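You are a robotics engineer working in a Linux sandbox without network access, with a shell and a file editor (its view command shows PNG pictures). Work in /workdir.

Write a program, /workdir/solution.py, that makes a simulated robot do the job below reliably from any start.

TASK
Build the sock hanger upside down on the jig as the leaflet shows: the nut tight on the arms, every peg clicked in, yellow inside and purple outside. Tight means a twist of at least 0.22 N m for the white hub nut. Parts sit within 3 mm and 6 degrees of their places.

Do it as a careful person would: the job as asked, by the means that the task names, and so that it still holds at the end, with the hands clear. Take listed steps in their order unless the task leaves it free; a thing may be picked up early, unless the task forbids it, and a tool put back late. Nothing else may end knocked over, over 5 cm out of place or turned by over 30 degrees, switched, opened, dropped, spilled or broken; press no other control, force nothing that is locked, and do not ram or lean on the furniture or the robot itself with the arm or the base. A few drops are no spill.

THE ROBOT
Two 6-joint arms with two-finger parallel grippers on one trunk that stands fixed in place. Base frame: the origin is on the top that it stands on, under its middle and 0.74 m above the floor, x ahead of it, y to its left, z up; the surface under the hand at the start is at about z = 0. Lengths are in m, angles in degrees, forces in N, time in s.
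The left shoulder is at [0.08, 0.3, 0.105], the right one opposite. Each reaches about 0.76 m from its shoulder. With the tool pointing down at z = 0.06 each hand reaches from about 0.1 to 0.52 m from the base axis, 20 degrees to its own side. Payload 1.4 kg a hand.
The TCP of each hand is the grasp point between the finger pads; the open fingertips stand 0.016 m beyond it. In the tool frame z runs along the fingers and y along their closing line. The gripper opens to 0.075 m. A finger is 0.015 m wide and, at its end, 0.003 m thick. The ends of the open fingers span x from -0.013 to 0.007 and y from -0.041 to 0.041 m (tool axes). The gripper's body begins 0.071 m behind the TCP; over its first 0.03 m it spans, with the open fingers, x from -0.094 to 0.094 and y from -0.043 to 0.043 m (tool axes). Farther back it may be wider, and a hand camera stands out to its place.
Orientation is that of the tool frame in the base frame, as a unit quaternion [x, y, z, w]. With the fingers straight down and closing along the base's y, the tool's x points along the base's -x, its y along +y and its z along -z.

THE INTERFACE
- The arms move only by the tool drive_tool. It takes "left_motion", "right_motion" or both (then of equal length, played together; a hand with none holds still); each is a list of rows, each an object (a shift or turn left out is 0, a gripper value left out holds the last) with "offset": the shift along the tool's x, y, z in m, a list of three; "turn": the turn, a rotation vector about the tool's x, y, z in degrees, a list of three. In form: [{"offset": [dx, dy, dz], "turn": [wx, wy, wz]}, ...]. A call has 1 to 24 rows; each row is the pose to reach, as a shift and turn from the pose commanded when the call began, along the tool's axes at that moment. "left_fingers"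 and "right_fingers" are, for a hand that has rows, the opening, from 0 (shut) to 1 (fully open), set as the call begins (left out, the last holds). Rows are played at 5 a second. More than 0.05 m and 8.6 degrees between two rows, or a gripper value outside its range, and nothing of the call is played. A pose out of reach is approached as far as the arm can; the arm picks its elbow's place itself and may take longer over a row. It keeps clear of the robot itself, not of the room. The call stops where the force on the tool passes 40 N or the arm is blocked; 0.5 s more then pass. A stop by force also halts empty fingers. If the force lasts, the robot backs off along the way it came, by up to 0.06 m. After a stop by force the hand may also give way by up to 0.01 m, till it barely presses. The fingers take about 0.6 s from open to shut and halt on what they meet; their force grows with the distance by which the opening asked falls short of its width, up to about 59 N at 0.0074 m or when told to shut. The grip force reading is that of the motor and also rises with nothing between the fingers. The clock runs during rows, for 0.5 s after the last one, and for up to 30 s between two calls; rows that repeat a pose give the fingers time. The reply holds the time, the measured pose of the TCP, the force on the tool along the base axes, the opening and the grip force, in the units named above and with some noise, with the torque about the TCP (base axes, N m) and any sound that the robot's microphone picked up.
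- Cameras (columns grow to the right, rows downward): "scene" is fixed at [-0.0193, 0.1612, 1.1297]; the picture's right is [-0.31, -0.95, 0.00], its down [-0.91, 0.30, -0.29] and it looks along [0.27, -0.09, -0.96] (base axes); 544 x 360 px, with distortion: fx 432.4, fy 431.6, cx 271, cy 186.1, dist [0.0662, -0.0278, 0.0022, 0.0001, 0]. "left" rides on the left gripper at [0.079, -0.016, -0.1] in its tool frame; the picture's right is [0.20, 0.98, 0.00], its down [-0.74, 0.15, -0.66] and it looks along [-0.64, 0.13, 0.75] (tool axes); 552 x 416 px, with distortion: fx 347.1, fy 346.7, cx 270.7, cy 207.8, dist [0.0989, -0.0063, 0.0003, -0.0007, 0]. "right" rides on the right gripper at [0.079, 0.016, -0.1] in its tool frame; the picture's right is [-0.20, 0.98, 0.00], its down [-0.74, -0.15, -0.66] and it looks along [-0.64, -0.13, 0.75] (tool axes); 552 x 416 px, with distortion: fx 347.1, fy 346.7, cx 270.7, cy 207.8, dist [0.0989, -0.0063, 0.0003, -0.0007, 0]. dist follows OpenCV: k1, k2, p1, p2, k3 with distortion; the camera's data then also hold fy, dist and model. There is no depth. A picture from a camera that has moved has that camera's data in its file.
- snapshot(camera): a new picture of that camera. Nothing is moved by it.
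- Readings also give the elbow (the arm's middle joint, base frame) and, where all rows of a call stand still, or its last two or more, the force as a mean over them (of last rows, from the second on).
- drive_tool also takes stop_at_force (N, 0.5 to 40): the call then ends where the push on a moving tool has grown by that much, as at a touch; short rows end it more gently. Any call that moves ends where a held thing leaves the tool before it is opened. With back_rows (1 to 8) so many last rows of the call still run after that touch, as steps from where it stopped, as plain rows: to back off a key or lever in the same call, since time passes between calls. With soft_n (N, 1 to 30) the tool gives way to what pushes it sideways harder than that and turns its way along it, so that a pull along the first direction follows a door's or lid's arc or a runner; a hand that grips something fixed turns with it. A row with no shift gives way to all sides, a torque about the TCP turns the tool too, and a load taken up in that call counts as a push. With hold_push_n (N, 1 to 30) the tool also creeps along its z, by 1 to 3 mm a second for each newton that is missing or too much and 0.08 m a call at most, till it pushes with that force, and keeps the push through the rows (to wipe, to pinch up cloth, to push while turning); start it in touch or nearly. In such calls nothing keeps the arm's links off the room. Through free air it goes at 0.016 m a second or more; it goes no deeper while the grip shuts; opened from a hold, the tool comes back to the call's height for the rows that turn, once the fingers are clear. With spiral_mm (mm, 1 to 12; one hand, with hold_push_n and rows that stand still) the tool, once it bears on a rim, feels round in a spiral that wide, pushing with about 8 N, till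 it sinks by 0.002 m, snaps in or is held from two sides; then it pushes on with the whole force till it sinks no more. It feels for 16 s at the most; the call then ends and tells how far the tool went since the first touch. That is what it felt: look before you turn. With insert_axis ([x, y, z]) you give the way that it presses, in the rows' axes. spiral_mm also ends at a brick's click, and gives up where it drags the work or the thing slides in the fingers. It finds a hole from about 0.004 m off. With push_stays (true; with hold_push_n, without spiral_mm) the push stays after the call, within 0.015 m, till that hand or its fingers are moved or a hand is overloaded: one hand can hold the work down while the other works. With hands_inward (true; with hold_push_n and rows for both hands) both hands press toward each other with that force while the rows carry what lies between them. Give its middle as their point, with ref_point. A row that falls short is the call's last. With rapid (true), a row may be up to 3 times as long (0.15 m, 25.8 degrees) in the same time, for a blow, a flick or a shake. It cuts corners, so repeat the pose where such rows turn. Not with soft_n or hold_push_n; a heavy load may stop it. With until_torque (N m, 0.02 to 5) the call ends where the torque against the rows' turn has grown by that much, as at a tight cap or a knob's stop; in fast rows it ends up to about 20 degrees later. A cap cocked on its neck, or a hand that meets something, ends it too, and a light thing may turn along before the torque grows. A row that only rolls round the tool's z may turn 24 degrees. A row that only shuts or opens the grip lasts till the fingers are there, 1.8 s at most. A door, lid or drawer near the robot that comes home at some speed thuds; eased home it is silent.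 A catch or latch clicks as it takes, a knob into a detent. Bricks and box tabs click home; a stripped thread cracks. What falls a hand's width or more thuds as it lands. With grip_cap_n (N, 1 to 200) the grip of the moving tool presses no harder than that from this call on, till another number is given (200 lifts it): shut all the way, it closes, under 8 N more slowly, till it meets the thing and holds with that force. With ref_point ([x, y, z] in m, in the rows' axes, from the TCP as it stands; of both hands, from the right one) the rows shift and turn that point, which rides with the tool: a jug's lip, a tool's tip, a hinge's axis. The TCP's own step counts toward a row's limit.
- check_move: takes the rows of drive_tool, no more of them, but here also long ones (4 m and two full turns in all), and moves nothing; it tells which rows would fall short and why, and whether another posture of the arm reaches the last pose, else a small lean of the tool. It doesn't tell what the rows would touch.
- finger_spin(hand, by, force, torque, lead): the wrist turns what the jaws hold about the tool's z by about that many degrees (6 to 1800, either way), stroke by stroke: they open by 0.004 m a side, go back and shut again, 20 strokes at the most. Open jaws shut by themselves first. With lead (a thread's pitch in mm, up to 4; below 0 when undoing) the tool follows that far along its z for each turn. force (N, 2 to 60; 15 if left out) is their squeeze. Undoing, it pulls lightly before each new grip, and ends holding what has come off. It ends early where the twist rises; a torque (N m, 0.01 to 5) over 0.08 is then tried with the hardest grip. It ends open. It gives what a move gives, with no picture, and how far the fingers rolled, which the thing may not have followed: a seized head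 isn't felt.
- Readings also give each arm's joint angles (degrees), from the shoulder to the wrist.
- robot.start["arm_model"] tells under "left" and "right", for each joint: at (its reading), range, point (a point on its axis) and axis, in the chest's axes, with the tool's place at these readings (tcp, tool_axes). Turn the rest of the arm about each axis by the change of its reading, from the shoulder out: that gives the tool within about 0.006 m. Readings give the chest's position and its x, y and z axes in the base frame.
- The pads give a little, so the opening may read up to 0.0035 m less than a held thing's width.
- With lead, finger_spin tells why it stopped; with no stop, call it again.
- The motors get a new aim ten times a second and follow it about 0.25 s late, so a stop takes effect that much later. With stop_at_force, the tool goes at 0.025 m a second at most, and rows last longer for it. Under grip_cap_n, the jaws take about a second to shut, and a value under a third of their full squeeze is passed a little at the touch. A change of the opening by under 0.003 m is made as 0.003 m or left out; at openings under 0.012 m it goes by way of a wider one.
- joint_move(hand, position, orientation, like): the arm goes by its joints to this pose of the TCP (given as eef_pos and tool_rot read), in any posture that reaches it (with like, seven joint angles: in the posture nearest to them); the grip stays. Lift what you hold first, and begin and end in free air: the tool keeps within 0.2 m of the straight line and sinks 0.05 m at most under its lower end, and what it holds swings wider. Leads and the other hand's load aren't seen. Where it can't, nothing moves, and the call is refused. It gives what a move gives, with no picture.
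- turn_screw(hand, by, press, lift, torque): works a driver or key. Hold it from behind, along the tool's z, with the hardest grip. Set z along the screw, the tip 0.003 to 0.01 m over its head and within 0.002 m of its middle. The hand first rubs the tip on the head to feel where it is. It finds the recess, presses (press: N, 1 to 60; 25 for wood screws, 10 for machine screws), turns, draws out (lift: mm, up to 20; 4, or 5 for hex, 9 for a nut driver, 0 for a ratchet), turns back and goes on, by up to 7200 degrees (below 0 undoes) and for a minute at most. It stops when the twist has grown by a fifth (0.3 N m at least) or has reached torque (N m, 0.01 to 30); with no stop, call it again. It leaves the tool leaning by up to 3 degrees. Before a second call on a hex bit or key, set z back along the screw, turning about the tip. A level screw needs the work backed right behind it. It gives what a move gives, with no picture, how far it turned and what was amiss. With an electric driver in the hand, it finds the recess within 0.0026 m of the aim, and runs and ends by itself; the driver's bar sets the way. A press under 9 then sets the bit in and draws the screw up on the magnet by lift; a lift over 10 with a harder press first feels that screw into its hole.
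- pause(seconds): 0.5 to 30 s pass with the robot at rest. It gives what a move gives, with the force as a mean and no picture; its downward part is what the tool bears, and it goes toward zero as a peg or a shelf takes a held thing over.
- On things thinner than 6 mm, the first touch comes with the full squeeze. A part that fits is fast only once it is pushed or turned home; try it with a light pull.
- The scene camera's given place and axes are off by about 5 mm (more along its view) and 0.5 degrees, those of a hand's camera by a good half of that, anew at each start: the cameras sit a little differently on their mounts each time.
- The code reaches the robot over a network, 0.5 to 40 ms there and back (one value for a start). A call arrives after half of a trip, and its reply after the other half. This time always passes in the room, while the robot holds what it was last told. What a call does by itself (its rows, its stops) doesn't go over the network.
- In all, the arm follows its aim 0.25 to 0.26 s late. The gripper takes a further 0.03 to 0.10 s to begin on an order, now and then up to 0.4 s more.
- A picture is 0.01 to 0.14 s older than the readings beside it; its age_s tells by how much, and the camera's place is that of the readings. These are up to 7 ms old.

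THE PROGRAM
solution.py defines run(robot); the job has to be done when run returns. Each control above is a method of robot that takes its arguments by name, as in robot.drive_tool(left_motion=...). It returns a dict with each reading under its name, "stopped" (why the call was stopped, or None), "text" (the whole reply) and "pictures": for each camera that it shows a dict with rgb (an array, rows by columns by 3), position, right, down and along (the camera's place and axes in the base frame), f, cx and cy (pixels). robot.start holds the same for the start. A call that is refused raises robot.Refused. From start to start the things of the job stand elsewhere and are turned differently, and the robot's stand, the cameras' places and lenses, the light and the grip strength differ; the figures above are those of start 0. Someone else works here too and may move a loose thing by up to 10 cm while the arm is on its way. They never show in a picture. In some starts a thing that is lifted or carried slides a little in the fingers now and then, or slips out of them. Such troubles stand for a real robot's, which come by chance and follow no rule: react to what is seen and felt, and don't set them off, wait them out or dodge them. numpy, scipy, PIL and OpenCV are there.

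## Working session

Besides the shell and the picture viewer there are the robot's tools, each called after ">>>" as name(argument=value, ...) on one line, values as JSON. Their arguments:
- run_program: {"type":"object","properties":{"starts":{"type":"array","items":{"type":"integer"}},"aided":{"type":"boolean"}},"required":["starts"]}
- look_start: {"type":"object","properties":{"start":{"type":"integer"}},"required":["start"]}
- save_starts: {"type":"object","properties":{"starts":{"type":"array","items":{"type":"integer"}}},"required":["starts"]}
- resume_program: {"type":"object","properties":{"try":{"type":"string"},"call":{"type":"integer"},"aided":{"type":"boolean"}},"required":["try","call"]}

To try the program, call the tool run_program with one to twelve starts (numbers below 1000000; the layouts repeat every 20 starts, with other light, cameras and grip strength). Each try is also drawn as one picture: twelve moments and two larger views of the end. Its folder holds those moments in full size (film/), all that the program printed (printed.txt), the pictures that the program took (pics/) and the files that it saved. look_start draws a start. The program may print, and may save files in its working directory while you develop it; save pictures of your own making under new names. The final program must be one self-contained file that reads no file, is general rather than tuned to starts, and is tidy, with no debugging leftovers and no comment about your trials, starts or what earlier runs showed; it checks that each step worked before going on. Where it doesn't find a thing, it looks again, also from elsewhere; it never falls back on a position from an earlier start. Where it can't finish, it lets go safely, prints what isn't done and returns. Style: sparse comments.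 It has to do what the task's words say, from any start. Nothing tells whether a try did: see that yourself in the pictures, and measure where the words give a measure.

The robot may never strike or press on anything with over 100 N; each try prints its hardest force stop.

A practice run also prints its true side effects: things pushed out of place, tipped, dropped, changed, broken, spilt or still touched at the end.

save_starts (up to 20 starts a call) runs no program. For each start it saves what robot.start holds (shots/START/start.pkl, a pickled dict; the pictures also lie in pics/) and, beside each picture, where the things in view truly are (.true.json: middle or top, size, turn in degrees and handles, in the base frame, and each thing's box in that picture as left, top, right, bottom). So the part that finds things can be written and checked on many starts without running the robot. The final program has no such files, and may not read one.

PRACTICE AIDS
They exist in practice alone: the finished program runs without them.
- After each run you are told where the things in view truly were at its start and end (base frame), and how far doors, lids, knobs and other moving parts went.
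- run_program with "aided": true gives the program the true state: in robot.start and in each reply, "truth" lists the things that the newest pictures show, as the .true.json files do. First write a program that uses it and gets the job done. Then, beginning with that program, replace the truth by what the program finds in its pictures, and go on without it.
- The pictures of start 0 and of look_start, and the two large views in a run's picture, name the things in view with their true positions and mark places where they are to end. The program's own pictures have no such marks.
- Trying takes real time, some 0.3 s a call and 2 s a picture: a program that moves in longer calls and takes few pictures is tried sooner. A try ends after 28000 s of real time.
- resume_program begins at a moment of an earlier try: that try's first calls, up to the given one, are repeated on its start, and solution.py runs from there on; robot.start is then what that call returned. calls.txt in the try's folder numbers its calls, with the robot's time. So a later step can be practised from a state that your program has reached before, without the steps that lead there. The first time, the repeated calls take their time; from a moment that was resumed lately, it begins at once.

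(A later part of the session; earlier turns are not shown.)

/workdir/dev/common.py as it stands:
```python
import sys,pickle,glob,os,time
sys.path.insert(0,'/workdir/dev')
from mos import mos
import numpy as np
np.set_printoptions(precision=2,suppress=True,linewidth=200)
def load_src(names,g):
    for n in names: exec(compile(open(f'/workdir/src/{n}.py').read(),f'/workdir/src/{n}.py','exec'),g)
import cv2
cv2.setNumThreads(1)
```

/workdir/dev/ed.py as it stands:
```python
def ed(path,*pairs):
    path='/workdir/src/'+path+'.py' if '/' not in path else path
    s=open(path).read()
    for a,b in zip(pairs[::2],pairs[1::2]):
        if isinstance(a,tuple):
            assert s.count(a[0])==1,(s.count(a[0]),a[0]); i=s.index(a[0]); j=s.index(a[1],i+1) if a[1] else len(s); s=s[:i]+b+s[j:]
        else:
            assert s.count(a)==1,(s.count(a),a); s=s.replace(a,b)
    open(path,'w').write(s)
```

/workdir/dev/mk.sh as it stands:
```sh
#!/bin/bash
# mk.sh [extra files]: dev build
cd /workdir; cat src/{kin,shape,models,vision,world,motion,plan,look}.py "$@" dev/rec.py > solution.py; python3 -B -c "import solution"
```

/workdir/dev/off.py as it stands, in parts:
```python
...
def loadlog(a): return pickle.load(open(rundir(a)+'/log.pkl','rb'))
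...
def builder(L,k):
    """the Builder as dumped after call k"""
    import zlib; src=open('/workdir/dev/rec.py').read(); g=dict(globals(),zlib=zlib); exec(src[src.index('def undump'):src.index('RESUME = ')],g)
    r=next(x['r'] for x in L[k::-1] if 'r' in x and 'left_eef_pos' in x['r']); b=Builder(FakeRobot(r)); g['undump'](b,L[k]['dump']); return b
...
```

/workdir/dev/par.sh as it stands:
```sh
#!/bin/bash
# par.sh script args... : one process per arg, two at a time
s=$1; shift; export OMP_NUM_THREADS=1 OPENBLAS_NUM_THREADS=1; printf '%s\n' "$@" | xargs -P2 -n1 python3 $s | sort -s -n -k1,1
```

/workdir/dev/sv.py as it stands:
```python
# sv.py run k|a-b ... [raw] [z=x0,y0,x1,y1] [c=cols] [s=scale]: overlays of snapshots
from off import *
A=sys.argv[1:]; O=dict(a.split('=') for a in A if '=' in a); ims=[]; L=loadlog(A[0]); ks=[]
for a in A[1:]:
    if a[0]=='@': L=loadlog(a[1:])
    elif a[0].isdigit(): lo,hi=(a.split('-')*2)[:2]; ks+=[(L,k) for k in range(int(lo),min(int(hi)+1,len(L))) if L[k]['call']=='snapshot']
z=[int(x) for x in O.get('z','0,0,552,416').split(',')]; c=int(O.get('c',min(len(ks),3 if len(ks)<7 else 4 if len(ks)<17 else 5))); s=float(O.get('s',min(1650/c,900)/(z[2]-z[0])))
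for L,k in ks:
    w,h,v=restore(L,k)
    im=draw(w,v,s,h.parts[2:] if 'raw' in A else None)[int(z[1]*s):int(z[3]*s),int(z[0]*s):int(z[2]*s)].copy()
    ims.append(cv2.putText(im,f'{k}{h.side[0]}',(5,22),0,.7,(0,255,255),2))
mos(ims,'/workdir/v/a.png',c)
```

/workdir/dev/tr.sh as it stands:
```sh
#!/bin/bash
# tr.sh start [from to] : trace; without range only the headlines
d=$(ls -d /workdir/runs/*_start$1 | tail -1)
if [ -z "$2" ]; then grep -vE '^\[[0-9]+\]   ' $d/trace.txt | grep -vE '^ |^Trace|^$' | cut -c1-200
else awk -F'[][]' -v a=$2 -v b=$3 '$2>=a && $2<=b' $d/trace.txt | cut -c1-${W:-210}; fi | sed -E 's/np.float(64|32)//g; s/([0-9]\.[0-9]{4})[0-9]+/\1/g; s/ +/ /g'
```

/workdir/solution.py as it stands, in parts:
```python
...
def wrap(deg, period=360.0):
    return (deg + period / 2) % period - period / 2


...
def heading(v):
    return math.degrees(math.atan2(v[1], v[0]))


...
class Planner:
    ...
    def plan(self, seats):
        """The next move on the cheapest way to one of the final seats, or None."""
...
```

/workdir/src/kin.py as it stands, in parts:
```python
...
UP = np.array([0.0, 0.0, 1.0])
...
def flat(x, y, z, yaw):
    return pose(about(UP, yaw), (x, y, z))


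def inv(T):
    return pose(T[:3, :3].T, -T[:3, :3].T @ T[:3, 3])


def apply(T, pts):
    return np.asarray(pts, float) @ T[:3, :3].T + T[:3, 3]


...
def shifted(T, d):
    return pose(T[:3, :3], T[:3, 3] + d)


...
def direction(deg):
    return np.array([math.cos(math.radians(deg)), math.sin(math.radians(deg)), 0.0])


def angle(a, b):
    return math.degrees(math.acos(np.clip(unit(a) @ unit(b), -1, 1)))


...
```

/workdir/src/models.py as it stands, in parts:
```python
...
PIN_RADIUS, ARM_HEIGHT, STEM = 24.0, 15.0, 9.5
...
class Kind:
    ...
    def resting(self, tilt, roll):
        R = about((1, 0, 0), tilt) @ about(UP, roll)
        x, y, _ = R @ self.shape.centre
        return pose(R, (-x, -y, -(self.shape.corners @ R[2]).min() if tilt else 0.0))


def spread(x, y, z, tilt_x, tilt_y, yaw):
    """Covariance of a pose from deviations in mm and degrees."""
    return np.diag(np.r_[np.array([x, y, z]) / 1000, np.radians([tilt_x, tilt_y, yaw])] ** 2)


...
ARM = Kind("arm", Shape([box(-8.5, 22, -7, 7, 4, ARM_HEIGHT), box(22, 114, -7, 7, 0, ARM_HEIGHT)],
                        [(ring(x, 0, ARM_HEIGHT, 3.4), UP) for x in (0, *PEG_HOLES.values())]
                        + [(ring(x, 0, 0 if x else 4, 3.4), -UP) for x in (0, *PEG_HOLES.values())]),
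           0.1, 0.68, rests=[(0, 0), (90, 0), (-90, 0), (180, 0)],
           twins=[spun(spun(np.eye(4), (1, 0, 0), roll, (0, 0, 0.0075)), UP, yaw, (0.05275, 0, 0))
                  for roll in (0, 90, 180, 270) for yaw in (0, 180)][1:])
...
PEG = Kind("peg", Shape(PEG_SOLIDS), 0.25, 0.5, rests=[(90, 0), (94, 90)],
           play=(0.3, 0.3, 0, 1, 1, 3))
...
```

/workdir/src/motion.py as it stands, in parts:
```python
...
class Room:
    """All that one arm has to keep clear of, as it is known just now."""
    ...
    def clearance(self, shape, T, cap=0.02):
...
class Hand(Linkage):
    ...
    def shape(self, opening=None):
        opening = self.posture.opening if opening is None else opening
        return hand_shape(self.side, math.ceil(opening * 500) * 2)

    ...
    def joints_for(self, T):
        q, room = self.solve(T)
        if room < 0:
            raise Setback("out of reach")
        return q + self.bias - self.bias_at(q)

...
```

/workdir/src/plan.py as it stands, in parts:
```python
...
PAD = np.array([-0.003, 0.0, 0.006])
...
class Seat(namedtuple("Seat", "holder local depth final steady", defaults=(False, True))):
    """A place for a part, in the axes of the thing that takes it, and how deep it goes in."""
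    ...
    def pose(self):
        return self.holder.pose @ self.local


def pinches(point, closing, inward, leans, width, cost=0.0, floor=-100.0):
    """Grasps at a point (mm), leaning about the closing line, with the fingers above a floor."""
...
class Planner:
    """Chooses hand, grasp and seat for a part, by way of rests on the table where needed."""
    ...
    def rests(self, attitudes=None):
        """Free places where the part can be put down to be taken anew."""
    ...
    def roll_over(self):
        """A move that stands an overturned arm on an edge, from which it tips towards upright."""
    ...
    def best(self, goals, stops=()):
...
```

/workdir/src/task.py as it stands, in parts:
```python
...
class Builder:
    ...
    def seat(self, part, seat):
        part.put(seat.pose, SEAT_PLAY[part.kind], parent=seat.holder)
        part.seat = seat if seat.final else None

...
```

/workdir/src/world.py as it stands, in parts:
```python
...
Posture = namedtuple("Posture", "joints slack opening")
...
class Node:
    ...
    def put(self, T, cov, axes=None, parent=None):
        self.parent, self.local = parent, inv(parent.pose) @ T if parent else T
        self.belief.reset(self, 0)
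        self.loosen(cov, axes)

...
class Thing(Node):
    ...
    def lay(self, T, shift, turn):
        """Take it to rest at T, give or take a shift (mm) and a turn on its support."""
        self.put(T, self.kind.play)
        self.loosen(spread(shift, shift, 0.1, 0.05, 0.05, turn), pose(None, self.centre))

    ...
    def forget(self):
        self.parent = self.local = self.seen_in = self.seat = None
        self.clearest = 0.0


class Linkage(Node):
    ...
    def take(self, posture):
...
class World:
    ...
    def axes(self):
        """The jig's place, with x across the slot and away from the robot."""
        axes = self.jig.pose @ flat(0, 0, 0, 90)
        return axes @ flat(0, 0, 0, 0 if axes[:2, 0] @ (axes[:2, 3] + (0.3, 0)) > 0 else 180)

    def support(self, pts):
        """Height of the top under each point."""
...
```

View /workdir/v/a.png

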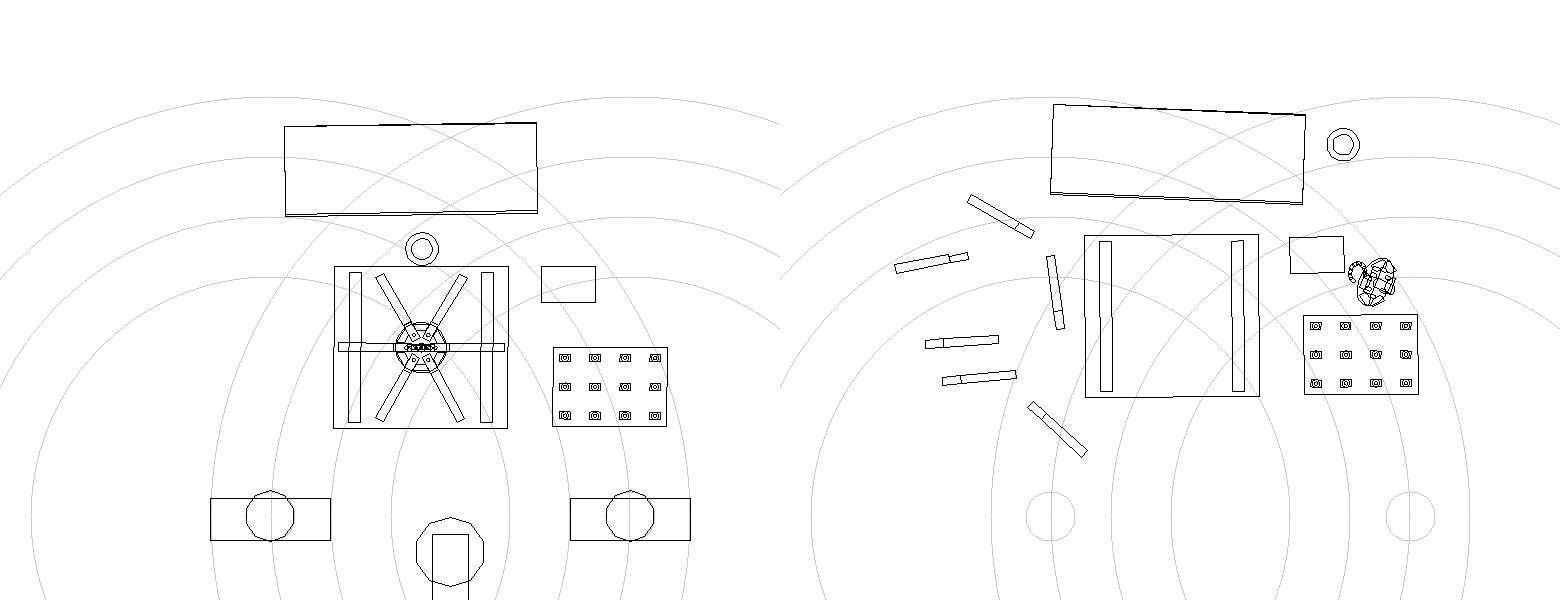

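```bash
cd /workdir/dev; cat > e1.py <<'E'
from ed import ed
ed('plan',"""        yield from pinches((0, 0, 2), direction(yaw), UP""","""        yield from pinches((0, 0, 0), direction(yaw + 7), -UP, range(-25, 26, 10), 34.4, 1.5, 12)
        yield from pinches((0, 0, 2), direction(yaw), UP""")
E
python3 e1.py; ./par.sh p2.py 0 13
cat > t1.py <<'E'
from off import *
def s(p,m): return 'NONE' if m is None else f"{m.hand.side[0]}{m.cost:.1f}{'' if m.seat.final else '+'}{'' if m.grasp.entry is m.grasp.tool else 'S'} at {(apply(m.grasp.tool,PAD)*1e3).round()} lean {angle((p.pose@m.grasp.tool)[:3,2],-UP):.0f} {angle((m.seat.pose@m.grasp.tool)[:3,2],-UP):.0f} to {m.seat.pose[:3,3].round(3)} tilt {angle(m.seat.pose[:3,2],UP):.0f} steady {m.seat.steady}"
L=loadlog('023:6')
for k in (357,370,384):
    b=builder(L,k); w=b.world; p=[a for a in w.arms if a.known and not a.seat][0]; t=time.time()
    m=Planner(b.hands,p).roll_over(); print(k,p.centre,angle(p.pose[:3,2],UP).__round__(),s(p,m),round(time.time()-t,1))
    if m:
        h=m.hand; T=p.pose@m.grasp.tool; h.take(Posture(h.joints_for(shifted(T,.012*UP)),np.zeros(6),.014)); p.put(shifted(p.pose,.012*UP),spread(1,1,1,1,1,1),parent=h); h.load=p
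        t=time.time(); print('   held',s(p,Planner(b.hands,p).roll_over()),round(time.time()-t,1))
for roll in (180,90):
    b=builder(L,370); w=b.world; p=[a for a in w.arms if a.known and not a.seat][0]; p.lay(flat(.4,.42,0,20)@ARM.resting(roll,0),1,1); print(roll,s(p,Planner(b.hands,p).roll_over()))
# lying pegs
L=loadlog('023:2'); k=[k for k,e in enumerate(L) if 'dump' in e][-12]; rng=np.random.default_rng(0)
for where in ('table','tray','jig')*4:
    b=builder(L,k); w=b.world; p=[a for a in w.pegs if not a.seat and a.parent is w.tray][-1]
    for h in b.hands:
        if h.load: h.load.forget(); h.load=None
    while True:
        c={'table':w.jig.centre+rng.uniform(-.3,.3,3),'tray':w.tray.centre+rng.uniform(-.09,.09,3),'jig':w.jig.centre+rng.uniform(-.14,.14,3)}[where]; z=w.support(c)
        if abs(z-{'table':0,'tray':.016,'jig':.07}[where])>1e-4: continue
        T=flat(*c[:2],z,rng.uniform(0,360))@PEG.rests[rng.integers(2)]
        if Room(b.hands[0],[p]).clearance(PEG.shape,shifted(T,.003*UP))>.002: break
    p.lay(T,1,1); t=time.time(); arm=[a for a in w.arms if not any(q.seat and q.parent is a and q.colour=='purple' for q in w.pegs)][0]
    m=Planner(b.hands,p).best([Seat(arm, flat(.102, 0, .015, yaw), STEM / 1000, True) for yaw in (0, 180)]); print(where,(inv(w.axes())@T)[:2,3],s(p,m),round(time.time()-t,1))
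E
python3 t1.py
```

```text
0 5s t54r-169 hub r3 | arms l4 l2 l1 l1 l2 l3 | nut l4S | r2 r3 r2 l2 r2 l4 | r2 l3 r1 r2 l4 r1
13 3s t55r-10 hub r4 | arms l2 NONE[0.48 0.5 ] l2 l2 l2 l2 | nut r4 | r2 l3 r3 l2 r2 r2 | l3 l3 r2 r2 l3 r2
357 [0.7  0.34 0.01] 90 NONE 0.4
370 [0.54 0.43 0.01] 90 l6.0+ at [100.  10.   8.] lean 10 58 to [0.53 0.42 0.  ] tilt 33 steady False 0.3
   held l4.6+ at [100.  10.   7.] lean 10 58 to [ 0.26 -0.35  0.  ] tilt 33 steady False 0.3
384 [0.4  0.38 0.01] 90 l5.9+ at [100.  10.   8.] lean 10 58 to [0.53 0.42 0.  ] tilt 33 steady False 0.2
   held l4.6+ at [100.  10.   8.] lean 10 58 to [ 0.26 -0.35  0.  ] tilt 33 steady False 0.2
180 l5.8+ at [ 5.  0. -1.] lean 0 57 to [0.53 0.55 0.01] tilt 123 steady False
90 l5.8+ at [ 5. 10.  8.] lean 10 58 to [ 0.26 -0.34  0.  ] tilt 33 steady False
table [-0.23  0.21] r20.2+S at [ 7.  0. 33.] lean 0 0 to [ 0.22 -0.23  0.01] tilt 94 steady True 9.4
tray [-0.   -0.32] r12.0+ at [ 0.  6. 33.] lean 0 0 to [0.11 0.12 0.01] tilt 90 steady True 1.0
jig [0.09 0.15] l18.4+ at [ 7.  0. 33.] lean 15 15 to [ 0.1  -0.09  0.01] tilt 94 steady True 3.1
table [-0.28  0.16] l7.4 at [ 0.  6. 33.] lean 34 56 to [0.5  0.07 0.09] tilt 0 steady True 0.0
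tray [-0.04 -0.27] r17.6+ at [ 5.  0. 33.] lean 0 0 to [ 0.22 -0.23  0.01] tilt 94 steady True 2.2
jig [0.07 0.14] l12.3+ at [ 0.  6. 33.] lean 0 0 to [0.17 0.42 0.01] tilt 90 steady True 2.2
table [-0.25 -0.05] l11.8+ at [ 0.  6. 33.] lean 0 0 to [0.17 0.42 0.01] tilt 90 steady True 2.1
tray [-0.1  -0.25] r17.5+ at [ 5.  0. 33.] lean 0 0 to [ 0.22 -0.23  0.01] tilt 94 steady True 2.3
jig [-0.02  0.1 ] l17.8+ at [ 7.  0. 33.] lean 15 15 to [ 0.2  -0.14  0.01] tilt 94 steady True 1.2
table [-0.09 -0.19] l7.9 at [ 0.  6. 33.] lean 34 56 to [0.5  0.07 0.09] tilt 0 steady True 0.0
tray [-0.01 -0.39] r14.3+ at [ 9.  0. 32.] lean 44 50 to [ 0.28 -0.24  0.02] tilt 0 steady True 2.1
jig [0.07 0.  ] l14.7+S at [ 0. 10. 33.] lean 25 25 to [0.07 0.14 0.01] tilt 90 steady True 3.5
```

```bash
cd /workdir; dev/mk.sh src/task.py; python3 -m pyflakes solution.py 2>&1 | head; cd dev; cat > t1.py <<'E'
from off import *
for a in ('023:2','023:4'):
    L=loadlog(a); k=[k for k,e in enumerate(L) if 'dump' in e][-1]; b=builder(L,k); w=b.world
    for h in b.hands:
        if h.load: h.load.forget(); h.load=None
    for peg in w.pegs[6:]:
        if not peg.seat: continue
        arm=peg.parent; place = Seat(arm.parent, arm.seat.local @ peg.seat.local, 0.0, True)
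        m=Planner(b.hands,peg).plan([place]); print(round(wrap(heading(arm.local[:3,0]),60),1), m and (m.hand.side,round(float(m.cost),1),m.grasp.width,round(angle((peg.pose@m.grasp.tool)[:3,2],-UP))),end=' | ')
    print()
E
python3 t1.py
```

```text
python3.13: No module named pyflakes
1.4 ('left', 1.4, 0.0155, 10) | 1.1 ('left', 2.7, 0.0155, 30) | 0.8 ('right', 1.6, 0.0155, 21) | 1.4 ('right', 2.9, 0.0155, 30) | 0.6 ('left', 1.4, 0.0155, 19) | 
0.9 ('left', 2.3, 0.0155, 20) | -1.8 ('right', 1.9, 0.0155, 21) | 1.8 ('left', 1.2, 0.0155, 11) | -0.4 ('left', 2.6, 0.011800000000000001, 30) | 1.2 ('left', 1.2, 0.0155, 10) | 
```

>>> run_program(starts=[20,21,25,26,27,29])

```text
start 20: the program ran to its end; ended at 2045 s after 1254 calls; force stops 0; side effects: none; picture: runs/025_start20/film.png
truly, at the start (base frame, m): hanger hub middle [0.376, -0.387, 0.029], turned 163.0 degrees; hanger arm middle [0.1, 0.109, 0.008], turned 26.0 degrees; hanger arm middle [0.329, 0.235, 0.008], turned 178.0 degrees; hanger arm middle [0.3, 0.304, 0.008], turned -22.0 degrees; hanger arm middle [0.316, 0.483, 0.008], turned 88.0 degrees; hanger arm middle [0.494, 0.342, 0.008], turned -86.0 degrees; yellow hanger peg middle [0.227, -0.19, 0.037], turned -90.0 degrees; yellow hanger peg middle [0.275, -0.24, 0.037], turned -90.0 degrees; yellow hanger peg middle [0.227, -0.29, 0.037], turned -90.0 degrees; yellow hanger peg middle [0.275, -0.34, 0.037], turned -90.0 degrees; yellow hanger peg middle [0.323, -0.24, 0.037], turned -90.0 degrees; yellow hanger peg middle [0.323, -0.29, 0.037], turned -90.0 degrees; purple hanger peg middle [0.227, -0.24, 0.037], turned -90.0 degrees; purple hanger peg middle [0.227, -0.34, 0.037], turned -90.0 degrees;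 purple hanger peg middle [0.275, -0.19, 0.037], turned -90.0 degrees; purple hanger peg middle [0.275, -0.29, 0.037], turned -90.0 degrees
truly, at the end (base frame, m): hanger hub middle [0.34, 0.05, 0.062], turned -92.0 degrees; hanger arm middle [0.274, 0.088, 0.078], turned 152.0 degrees; hanger arm middle [0.338, -0.028, 0.078], turned -91.0 degrees; hanger arm middle [0.406, 0.011, 0.078], turned -30.0 degrees; white hub nut middle [0.34, 0.05, 0.096], turned 102.0 degrees; yellow hanger peg middle [0.409, 0.009, 0.106], turned -29.0 degrees; yellow hanger peg middle [0.411, 0.086, 0.107], turned -156.0 degrees; yellow hanger peg middle [0.338, -0.031, 0.106], turned -90.0 degrees; purple hanger peg middle [0.337, -0.077, 0.106], turned -90.0 degrees; purple hanger peg middle [0.23, 0.111, 0.106], turned -28.0 degrees; purple hanger peg middle [0.231, -0.198, 0.024], turned 85.0 degrees; purple hanger peg middle [0.449, -0.013, 0.106], turned -29.0 degrees
Stopped: the grip on the purple peg failed.
Not done: 1 x purple peg not mounted
cpu 107

start 21: the program ran to its end; ended at 1581 s after 985 calls; force stops 0; side effects: none; picture: runs/025_start21/film.png
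truly, at the start (base frame, m): hanger hub middle [0.573, 0.049, 0.03], turned -85.0 degrees; hanger arm middle [0.173, 0.436, 0.008], turned 9.0 degrees; hanger arm middle [0.568, 0.54, 0.008], turned -101.0 degrees; hanger arm middle [0.151, 0.611, 0.008], turned -166.0 degrees; hanger arm middle [0.44, 0.564, 0.008], turned 97.0 degrees; hanger arm middle [0.244, 0.705, 0.008], turned -20.0 degrees; hanger arm middle [0.363, 0.608, 0.008], turned -89.0 degrees; white hub nut middle [0.237, -0.116, 0.011], turned 29.0 degrees; yellow hanger peg middle [0.277, 0.11, 0.037], turned -90.0 degrees; yellow hanger peg middle [0.325, 0.06, 0.037], turned -90.0 degrees; yellow hanger peg middle [0.277, 0.01, 0.037], turned -90.0 degrees; yellow hanger peg middle [0.325, -0.04, 0.037], turned -90.0 degrees; yellow hanger peg middle [0.373, 0.06, 0.037], turned -90.0 degrees; yellow hanger peg middle [0.373, 0.01, 0.037], turned -90.0 degrees; purple hanger peg middle [0.277, 0.06, 0.037], turned -90.0 degrees; purple hanger peg middle [0.277, -0.04, 0.037], turned -90.0 degrees
truly, at the end (base frame, m): hanger hub middle [0.39, 0.35, 0.062], turned -91.0 degrees; hanger arm middle [0.456, 0.311, 0.078], turned -30.0 degrees; hanger arm middle [0.323, 0.312, 0.078], turned -151.0 degrees; hanger arm middle [0.389, 0.273, 0.078], turned -90.0 degrees; hanger arm middle [0.457, 0.387, 0.078], turned 29.0 degrees; hanger arm middle [0.39, 0.426, 0.078], turned 90.0 degrees; hanger arm middle [0.323, 0.389, 0.078], turned 150.0 degrees; white hub nut middle [0.39, 0.35, 0.096], turned 107.0 degrees; yellow hanger peg middle [0.321, 0.39, 0.106], turned -31.0 degrees; yellow hanger peg middle [0.39, 0.429, 0.106], turned -90.0 degrees; yellow hanger peg middle [0.459, 0.309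, 0.106], turned -30.0 degrees; yellow hanger peg middle [0.46, 0.388, 0.106], turned 28.0 degrees; yellow hanger peg middle [0.389, 0.27, 0.106], turned -90.0 degrees; yellow hanger peg middle [0.32, 0.311, 0.106], turned 29.0 degrees; purple hanger peg middle [0.28, 0.413, 0.107], turned -31.0 degrees; purple hanger peg middle [0.499, 0.286, 0.106], turned -30.0 degrees
The sock hanger is built.
cpu 130

start 25: the program ran to its end; ended at 1852 s after 898 calls; force stops 0; side effects: none; picture: runs/025_start25/film.png
truly, at the start (base frame, m): hanger hub middle [0.395, -0.145, 0.056], turned -90.0 degrees; hanger arm middle [0.134, 0.287, 0.008], turned -96.0 degrees; hanger arm middle [0.105, 0.43, 0.008], turned 164.0 degrees; hanger arm middle [0.456, 0.228, 0.008], turned 80.0 degrees; hanger arm middle [0.262, 0.397, 0.008], turned -163.0 degrees; hanger arm middle [0.492, 0.422, 0.008], turned -166.0 degrees; hanger arm middle [0.39, 0.458, 0.008], turned -94.0 degrees; white hub nut middle [0.439, -0.283, 0.011], turned 136.0 degrees; yellow hanger peg middle [0.225, -0.19, 0.037], turned -90.0 degrees; yellow hanger peg middle [0.177, -0.24, 0.037], turned -90.0 degrees; yellow hanger peg middle [0.225, -0.29, 0.037], turned -90.0 degrees; yellow hanger peg middle [0.273, -0.19, 0.037], turned -90.0 degrees; yellow hanger peg middle [0.273, -0.24, 0.037], turned -90.0 degrees; purple hanger peg middle [0.177, -0.29, 0.037], turned -90.0 degrees; purple hanger peg middle [0.225, -0.14, 0.037], turned -90.0 degrees; purple hanger peg middle [0.225, -0.24, 0.037], turned -90.0 degrees
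truly, at the end (base frame, m): hanger hub middle [0.29, 0.101, 0.062], turned -90.0 degrees; hanger arm middle [0.134, 0.287, 0.008], turned -96.0 degrees; hanger arm middle [0.29, 0.023, 0.078], turned -90.0 degrees; hanger arm middle [0.358, 0.138, 0.078], turned 29.0 degrees; hanger arm middle [0.224, 0.063, 0.078], turned -150.0 degrees; hanger arm middle [0.223, 0.139, 0.078], turned 150.0 degrees; hanger arm middle [0.291, 0.178, 0.078], turned 90.0 degrees; white hub nut middle [0.439, -0.283, 0.011], turned 136.0 degrees; yellow hanger peg middle [0.225, -0.19, 0.037], turned -90.0 degrees; yellow hanger peg middle [0.177, -0.24, 0.037], turned -90.0 degrees; yellow hanger peg middle [0.225, -0.29, 0.037], turned -90.0 degrees; yellow hanger peg middle [0.273, -0.19, 0.037], turned -90.0 degrees; yellow hanger peg middle [0.273, -0.24, 0.037], turned -90.0 degrees; purple hanger peg middle [0.177, -0.19, 0.037], turned -90.0 degrees; purple hanger peg middle [0.177, -0.29, 0.037], turned -90.0 degrees; purple hanger peg middle [0.225, -0.14, 0.037], turned -90.0 degrees
Stopped: the arm does not stay as it is put.
Not done: 1 x nut not mounted, 1 x arm not mounted, 6 x yellow peg not mounted, 6 x purple peg not mounted, nut not tight
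cpu 428

start 26: the program ran to its end; ended at 2536 s after 1563 calls; force stops 0; side effects: none; picture: runs/025_start26/film.png
truly, at the start (base frame, m): hanger hub middle [0.184, -0.183, 0.041], turned 32.0 degrees; hanger arm middle [0.276, 0.284, 0.008], turned 27.0 degrees; hanger arm middle [0.624, 0.404, 0.008], turned -35.0 degrees; hanger arm middle [0.328, 0.415, 0.008], turned 124.0 degrees; hanger arm middle [0.534, 0.553, 0.008], turned 26.0 degrees; hanger arm middle [0.678, 0.3, 0.008], turned -154.0 degrees; hanger arm middle [0.773, 0.269, 0.008], turned -128.0 degrees; white hub nut middle [0.213, -0.233, 0.011], turned -131.0 degrees; yellow hanger peg middle [0.203, 0.094, 0.037], turned -135.0 degrees; yellow hanger peg middle [0.202, 0.025, 0.037], turned -135.0 degrees; yellow hanger peg middle [0.132, 0.023, 0.037], turned -135.0 degrees; yellow hanger peg middle [0.131, -0.046, 0.037], turned -135.0 degrees; yellow hanger peg middle [0.235, -0.009, 0.037], turned -135.0 degrees; yellow hanger peg middle [0.2, -0.045, 0.037], turned -135.0 degrees; purple hanger peg middle [0.168, 0.059, 0.037], turned -135.0 degrees; purple hanger peg middle [0.097, -0.012, 0.037], turned -135.0 degrees
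truly, at the end (base frame, m): hanger hub middle [0.453, 0.184, 0.062], turned 43.0 degrees; hanger arm middle [0.397, 0.131, 0.078], turned -136.0 degrees; hanger arm middle [0.526, 0.162, 0.078], turned -16.0 degrees; hanger arm middle [0.435, 0.259, 0.078], turned 105.0 degrees; hanger arm middle [0.507, 0.238, 0.078], turned 45.0 degrees; hanger arm middle [0.379, 0.206, 0.078], turned 164.0 degrees; hanger arm middle [0.471, 0.109, 0.078], turned -76.0 degrees; white hub nut middle [0.453, 0.184, 0.096], turned -79.0 degrees; yellow hanger peg middle [0.434, 0.262, 0.106], turned -76.0 degrees; yellow hanger peg middle [0.395, 0.129, 0.106], turned -137.0 degrees; yellow hanger peg middle [0.376, 0.207, 0.106], turned -16.0 degrees; yellow hanger peg middle [0.529, 0.161, 0.106], turned -18.0 degrees; yellow hanger peg middle [0.472, 0.106, 0.106], turned -75.0 degrees; yellow hanger peg middle [0.51, 0.24, 0.106], turned -136.0 degrees; purple hanger peg middle [0.362, 0.097, 0.106], turned -136.0 degrees; purple hanger peg middle [0.332, 0.22, 0.106], turned -17.0 degrees
The sock hanger is built.
cpu 186

start 27: the program ran to its end; ended at 2112 s after 1351 calls; force stops 0; side effects: none; picture: runs/025_start27/film.png
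truly, at the start (base frame, m): hanger hub middle [0.524, -0.078, 0.041], turned -130.0 degrees; hanger arm middle [0.191, 0.523, 0.008], turned 95.0 degrees; hanger arm middle [0.319, 0.293, 0.008], turned 23.0 degrees; hanger arm middle [0.156, 0.066, 0.008], turned 64.0 degrees; hanger arm middle [0.242, 0.44, 0.008], turned -75.0 degrees; hanger arm middle [0.389, 0.437, 0.008], turned -82.0 degrees; hanger arm middle [0.482, 0.346, 0.008], turned 0.0 degrees; white hub nut middle [0.528, -0.29, 0.011], turned -3.0 degrees; yellow hanger peg middle [0.227, -0.14, 0.037], turned -90.0 degrees; yellow hanger peg middle [0.275, -0.19, 0.037], turned -90.0 degrees; yellow hanger peg middle [0.227, -0.24, 0.037], turned -90.0 degrees; yellow hanger peg middle [0.275, -0.29, 0.037], turned -90.0 degrees; yellow hanger peg middle [0.323, -0.19, 0.037], turned -90.0 degrees; yellow hanger peg middle [0.323, -0.24, 0.037], turned -90.0 degrees; purple hanger peg middle [0.227, -0.19, 0.037], turned -90.0 degrees; purple hanger peg middle [0.227, -0.29, 0.037], turned -90.0 degrees
truly, at the end (base frame, m): hanger hub middle [0.341, 0.099, 0.062], turned 90.0 degrees; hanger arm middle [0.342, 0.022, 0.078], turned -88.0 degrees; hanger arm middle [0.406, 0.138, 0.078], turned 31.0 degrees; hanger arm middle [0.273, 0.136, 0.078], turned 153.0 degrees; hanger arm middle [0.338, 0.176, 0.078], turned 93.0 degrees; hanger arm middle [0.275, 0.06, 0.078], turned -148.0 degrees; hanger arm middle [0.408, 0.062, 0.078], turned -28.0 degrees; white hub nut middle [0.341, 0.099, 0.096], turned 52.0 degrees; yellow hanger peg middle [0.338, 0.18, 0.106], turned -87.0 degrees; yellow hanger peg middle [0.409, 0.14, 0.106], turned 30.0 degrees; yellow hanger peg middle [0.272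, 0.058, 0.106], turned -147.0 degrees; yellow hanger peg middle [0.343, 0.019, 0.106], turned -87.0 degrees; yellow hanger peg middle [0.27, 0.138, 0.106], turned -27.0 degrees; yellow hanger peg middle [0.41, 0.061, 0.106], turned -27.0 degrees; purple hanger peg middle [0.226, -0.14, 0.037], turned -60.0 degrees; purple hanger peg middle [0.227, -0.29, 0.037], turned -90.0 degrees
Stopped: the purple peg does not go in.
Not done: 5 x purple peg not mounted
cpu 152

start 29: the program ran to its end; ended at 2949 s after 1693 calls; force stops 0; side effects: none; picture: runs/025_start29/film.png
truly, at the start (base frame, m): hanger hub middle [0.183, -0.238, 0.041], turned 47.0 degrees; hanger arm middle [0.533, 0.587, 0.008], turned 167.0 degrees; hanger arm middle [0.643, 0.494, 0.008], turned -110.0 degrees; hanger arm middle [0.622, 0.308, 0.008], turned 139.0 degrees; hanger arm middle [0.335, 0.501, 0.008], turned 108.0 degrees; hanger arm middle [0.725, 0.23, 0.008], turned -141.0 degrees; hanger arm middle [0.782, 0.352, 0.008], turned 55.0 degrees; white hub nut middle [0.086, -0.146, 0.011], turned -43.0 degrees; yellow hanger peg middle [0.203, 0.094, 0.037], turned -135.0 degrees; yellow hanger peg middle [0.202, 0.025, 0.037], turned -135.0 degrees; yellow hanger peg middle [0.132, 0.023, 0.037], turned -135.0 degrees; yellow hanger peg middle [0.235, -0.009, 0.037], turned -135.0 degrees; yellow hanger peg middle [0.2, -0.045, 0.037], turned -135.0 degrees; purple hanger peg middle [0.168, 0.059, 0.037], turned -135.0 degrees; purple hanger peg middle [0.097, -0.012, 0.037], turned -135.0 degrees; purple hanger peg middle [0.237, 0.06, 0.037], turned -135.0 degrees
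truly, at the end (base frame, m): hanger hub middle [0.452, 0.184, 0.062], turned -136.0 degrees; hanger arm middle [0.397, 0.129, 0.078], turned -135.0 degrees; hanger arm middle [0.507, 0.237, 0.078], turned 44.0 degrees; hanger arm middle [0.378, 0.206, 0.078], turned 164.0 degrees; hanger arm middle [0.435, 0.259, 0.078], turned 102.0 degrees; hanger arm middle [0.526, 0.163, 0.078], turned -16.0 degrees; hanger arm middle [0.471, 0.109, 0.078], turned -76.0 degrees; white hub nut middle [0.452, 0.184, 0.096], turned -29.0 degrees; yellow hanger peg middle [0.395, 0.127, 0.106], turned -135.0 degrees; yellow hanger peg middle [0.434, 0.262, 0.107], turned -79.0 degrees; yellow hanger peg middle [0.375, 0.207, 0.106], turned -17.0 degrees; yellow hanger peg middle [0.529, 0.162, 0.106], turned -17.0 degrees; yellow hanger peg middle [0.509, 0.239, 0.106], turned -135.0 degrees; yellow hanger peg middle [0.471, 0.106, 0.106], turned -76.0 degrees; purple hanger peg middle [0.362, 0.095, 0.106], turned -137.0 degrees; purple hanger peg middle [0.331, 0.219, 0.106], turned -16.0 degrees
The sock hanger is built.
cpu 245
```

```bash
cd /workdir; dev/tr.sh 27 | awk -F'[][]' '$2>=480' | sed -E 's/ at \[[^]]*\]//; s/ tilt 0 0 True cpu [0-9]+//; s/gripped.*//' | grep -vE '^\[[0-9]+\] $' | cut -c1-130 | awk 'NR<=105'
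```

```text
[483] stroke 165 False False 0.0249
[492] stroke 165 False False 0.0241
[500] stroke 165 False False 0.0232
[509] stroke 165 False False 0.0223
[517] stroke 165 False False 0.0213
[526] stroke 165 False False 0.0202
[534] stroke 165 False False 0.0194
[542] stroke 165 False False 0.0186
[550] stroke 165 False False 0.0178
[559] stroke 165 False False 0.0168
[569] stroke 165 False False 0.0158
[578] stroke 165 False False 0.0149
[586] stroke 165 False True 0.0145
[600] torques [0. 0.06 0.34 0.35 0.28 0.18 0.05 0.12 0.46 0.49 0.53 0.52]
[605] stroke 165 True True 0.0147
[606] tight 0.0147
[606] PICK yellow peg [ 0.27 -0.29 0.04] right cost 2.438 w 0.0118 lean 20 20 to [0.34 0.02 0.09] tilt 0 1 True cpu 79
[620] PUT yellow peg [ 0.27 -0.29 0.06] right cost 1.212 w 0.011 lean 20 20 to [0.34 0.02 0.09] tilt 0 1 True cpu 80
[631] down [0. 0. 0.] [ 0.01 -0.22 6.65]
[636] click 19.5 1 -0.0067
[639] PICK yellow peg [ 0.27 -0.19 0.04] left cost 3.315 w 0.0118 lean 30 30 to [0.41 0.14 0.09]
[654] PUT yellow peg [ 0.27 -0.19 0.06] left cost 2.162 w 0.011 lean 30 30 to [0.41 0.14 0.09]
[664] down [0. 0. 0.] [0.33 0.16 5.71]
[668] click 15 1 -0.0059
[671] PICK yellow peg [ 0.32 -0.24 0.04] right cost 2.227 w 0.0155 lean 20 21 to [0.41 0.06 0.08] tilt 0 1 True cpu 84
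[685] PUT yellow peg [ 0.32 -0.24 0.06] right cost 1.849 w 0.0148 lean 20 21 to [0.41 0.06 0.08] tilt 0 1 True cpu 84
[694] down [0. 0. 0.] [-0.44 -0.76 7.06]
[698] click 15 1 -0.0065
[701] PICK yellow peg [ 0.22 -0.14 0.04] left cost 2.019 w 0.0118 lean 10 10 to [0.34 0.18 0.09] tilt 0 1 True cpu 85
[717] PUT yellow peg [ 0.23 -0.14 0.06] left cost 1.205 w 0.011 lean 11 11 to [0.34 0.18 0.09] tilt 0 1 True cpu 86
[727] down [0. 0. 0.] [-0.22 0.24 5.53]
[731] click 15 1 -0.0060
[734] PICK yellow peg [ 0.23 -0.24 0.04] right cost 2.172 w 0.0118 lean 20 20 to [0.27 0.06 0.09]
[747] PUT yellow peg [ 0.22 -0.24 0.06] right cost 1.024 w 0.011 lean 20 20 to [0.27 0.06 0.09]
[756] down [0. 0. 0.] [ 1.08 -1.59 9.43]
[763] down [0. 0. 0.] [-0.43 -0.36 6.41]
[767] click 15 1 -0.0061
[770] PICK yellow peg [ 0.32 -0.19 0.04] right cost 1.694 w 0.0155 lean 20 21 to [0.27 0.14 0.08] tilt 0 1 True cpu 89
[782] PUT yellow peg [ 0.32 -0.19 0.06] right cost 1.144 w 0.0148 lean 20 21 to [0.27 0.14 0.08] tilt 0 1 True cpu 90
[791] down [0. 0. 0.] [-0.29 -0.69 6.75]
[795] click 15 1 -0.0069
[798] PICK purple peg [ 0.27 -0.24 0.04] right cost 1.501 w 0.0155 lean 10 11 to [ 0.34 -0.03 0.09] tilt 0 1 True cpu 91
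[810] PUT purple peg [ 0.27 -0.24 0.06] right cost 1.195 w 0.0148 lean 10 12 to [ 0.34 -0.03 0.09] tilt 1 1 True cpu 91
[822] down [0. 0. 0.] [ 0.61 -0.03 5.43]
[828] click 24 1 -0.0069
[831] PICK purple peg [ 0.22 -0.19 0.04] left cost 2.305 w 0.0118 lean 20 20 to [0.45 0.16 0.08]
[846] PUT purple peg [ 0.22 -0.19 0.06] left cost 1.434 w 0.011 lean 20 20 to [0.45 0.16 0.08]
[850] slip 0.3783 0.5389 ((0.0049), 3.4140)
[850] stale the purple peg has slid in the fingers
[850] PUT purple peg [0.45 0.16 0.12] left cost 1.513 w 0.011 lean 20 17 to [0.45 0.16 0.08] tilt 2 0 True cpu 95
[859] down [0. 0. 0.] [-0.65 0.99 4.6 ]
[866] click 28.5 0 3.978e-05
[873] down [0. 0. 0.] [ 0.08 -0.53 4.46]
[880] click 28.5 0 0.0004
[887] down [-1.72 -1.02 0. ] [-2.32 -1.59 4.5 ]
[894] click 28.5 0 0.0003
[895] SETBACK the purple peg does not go in ['install', 'set_down']
[895] PUT purple peg [0.44 0.16 0.13] left cost 5.137 w 0.011 lean 18 17 to [0.23 0.03 0.09] tilt 1 1 True cpu 98
[907] down [0. 0. 0.] [0.99 0.24 4.79]
[914] click 28.5 0 -6.714e-05
[921] down [0. 0. 0.] [-0.95 -0.36 4.79]
[928] click 28.5 0 -3.511e-05
[935] down [1.7 1.06 0. ] [1.04 1.98 5.01]
[942] click 28.5 0 -0.0005
[943] SETBACK the purple peg does not go in ['install', 'set_down']
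[943] PUT purple peg [0.23 0.03 0.13] left cost 4.705 w 0.011 lean 17 17 to [ 0.22 -0.14 0.02] tilt 2 0 False cpu 104
[953] down [0. 0. 0.] [ 0.04 -0.73 4.57]
[960] down [0. 0. 0.] [ 0.25 -0.74 4.65]
[967] down [-0.99 1.74 0. ] [-1.99 0.7 4.6 ]
[976] down [ 0.99 -1.74 0. ] [ 1.38 -1.4 4.6 ]
[984] down [-2. 0.02 0. ] [-2.47 -0.34 4.63]
[991] down [ 2. -0.02 0. ] [ 2.53 -0.32 4.76]
[999] down [-1.01 -1.72 0. ] [-1.98 -2.45 4.64]
[1006] down [1.01 1.72 0. ] [0.95 1.38 4.74]
[1008] SETBACK the purple peg does not go in ['install', 'set_down']
[1008] PUT purple peg [ 0.23 -0.14 0.06] left cost 6.899 w 0.011 lean 18 18 to [0.23 0.16 0.08] tilt 0 1 True cpu 113
[1017] down [0. 0. 0.] [-0.07 0.56 4.48]
[1024] click 28.5 0 -1.332e-05
[1031] down [0. 0. 0.] [-0.23 0.07 4.7 ]
[1038] click 28.5 0 -0.0002
[1045] down [-1.76 0.94 0. ] [-2.26 1.09 4.58]
[1052] click 28.5 0 2.954e-05
[1053] SETBACK the purple peg does not go in ['install', 'set_down']
[1053] PUT purple peg [0.23 0.16 0.13] left cost 8.724 w 0.011 lean 19 18 to [ 0.22 -0.14 0.02] tilt 1 0 False cpu 117
[1062] down [0. 0. 0.] [-0.62 -0.11 4.66]
[1069] down [0. 0. 0.] [0.44 0.11 4.75]
[1077] down [-1.01 1.73 0. ] [-2.33 1.18 4.52]
[1085] down [ 1.01 -1.73 0. ] [ 2.24 -1.99 4.56]
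[1094] down [-2. -0.01 0. ] [-2.04 -0.29 4.49]
[1101] down [2. 0.01 0. ] [2.59 0.39 4.43]
[1108] down [-0.99 -1.74 0. ] [-1.8 -1.51 4.5 ]
[1115] down [0.99 1.74 0. ] [1.84 1.92 4.42]
[1117] SETBACK the purple peg does not go in ['install', 'set_down']
[1117] PUT purple peg [ 0.23 -0.14 0.06] left cost 10.9 w 0.011 lean 18 18 to [0.23 0.16 0.08] tilt 0 1 True cpu 126
[1126] down [0. 0. 0.] [-0.66 -0.08 4.66]
[1133] click 28.5 0 -0.0001
[1142] down [0. 0. 0.] [ 0.99 -0.14 4.69]
[1149] click 28.5 0 -0.0001
[1156] down [-1.76 0.94 0. ] [-2.34 1.39 4.6 ]
[1163] click 28.5 0 -0.0001
[1164] SETBACK the purple peg does not go in ['install', 'set_down']
[1164] PUT purple peg [0.23 0.16 0.13] left cost 12.73 w 0.011 lean 19 18 to [ 0.22 -0.14 0.02] tilt 1 0 False cpu 130
[1173] down [0. 0. 0.] [0.04 0.48 4.32]
[1180] down [0. 0. 0.] [ 1.04 -0.04 4.69]
[1187] down [-0.99 1.74 0. ] [-1.58 1.31 4.37]
```

```bash
cd /workdir; W=170 dev/tr.sh 27 844 860 | grep -E 'look|slip|grip'; cd dev; python3 sv.py 025:27 846 850 853-859 c=3 z=120,120,420,400; cp ../v/a.png ../v/b.png; python3 sv.py 025:27 846 850 853-859 c=3 z=120,120,420,400 raw; python3 -c "
import cv2,numpy as np
a,b=[cv2.imread('/workdir/v/%s.png'%n) for n in 'ab']; print(a.shape); h=a.shape[0]//2 if a.shape[0]>700 else a.shape[0]; cv2.imwrite('/workdir/v/a.png',np.vstack([a[:h],b[:h]]))"
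```

```text
[844] gripped purple peg 0.011 0.0118 ((0.0016), 0.2013)
[846] look pur* 45 s58 r11 x2|tra 97 s35 r5 x1|pur* 46 s57 r11 x9 +2pegs
[850] slip 0.3783 0.5389 ((0.0049), 3.4140)
[850] look yel 56 s62 r14 x6|pur* 51 s59 r20 x1|lea 16 s61 r21 x4|lea 16 s61 r21 x4 +0pegs
[853] look yel 57 s64 r12 x3|pur* 52 s57 r5 x1|lea 16 s60 r21 x10|lea 16 s60 r21 x10 +0pegs
[855] look pur* 47 s51 r5 x0|lea 31 s52 r21 x43|lea 31 s52 r21 x43 +1pegs
[859] look pur* 43 s37 r4 x1|lea 21 s53 r21 x9|lea 21 s53 r21 x9 +1pegs
(1026, 1650, 3)
```

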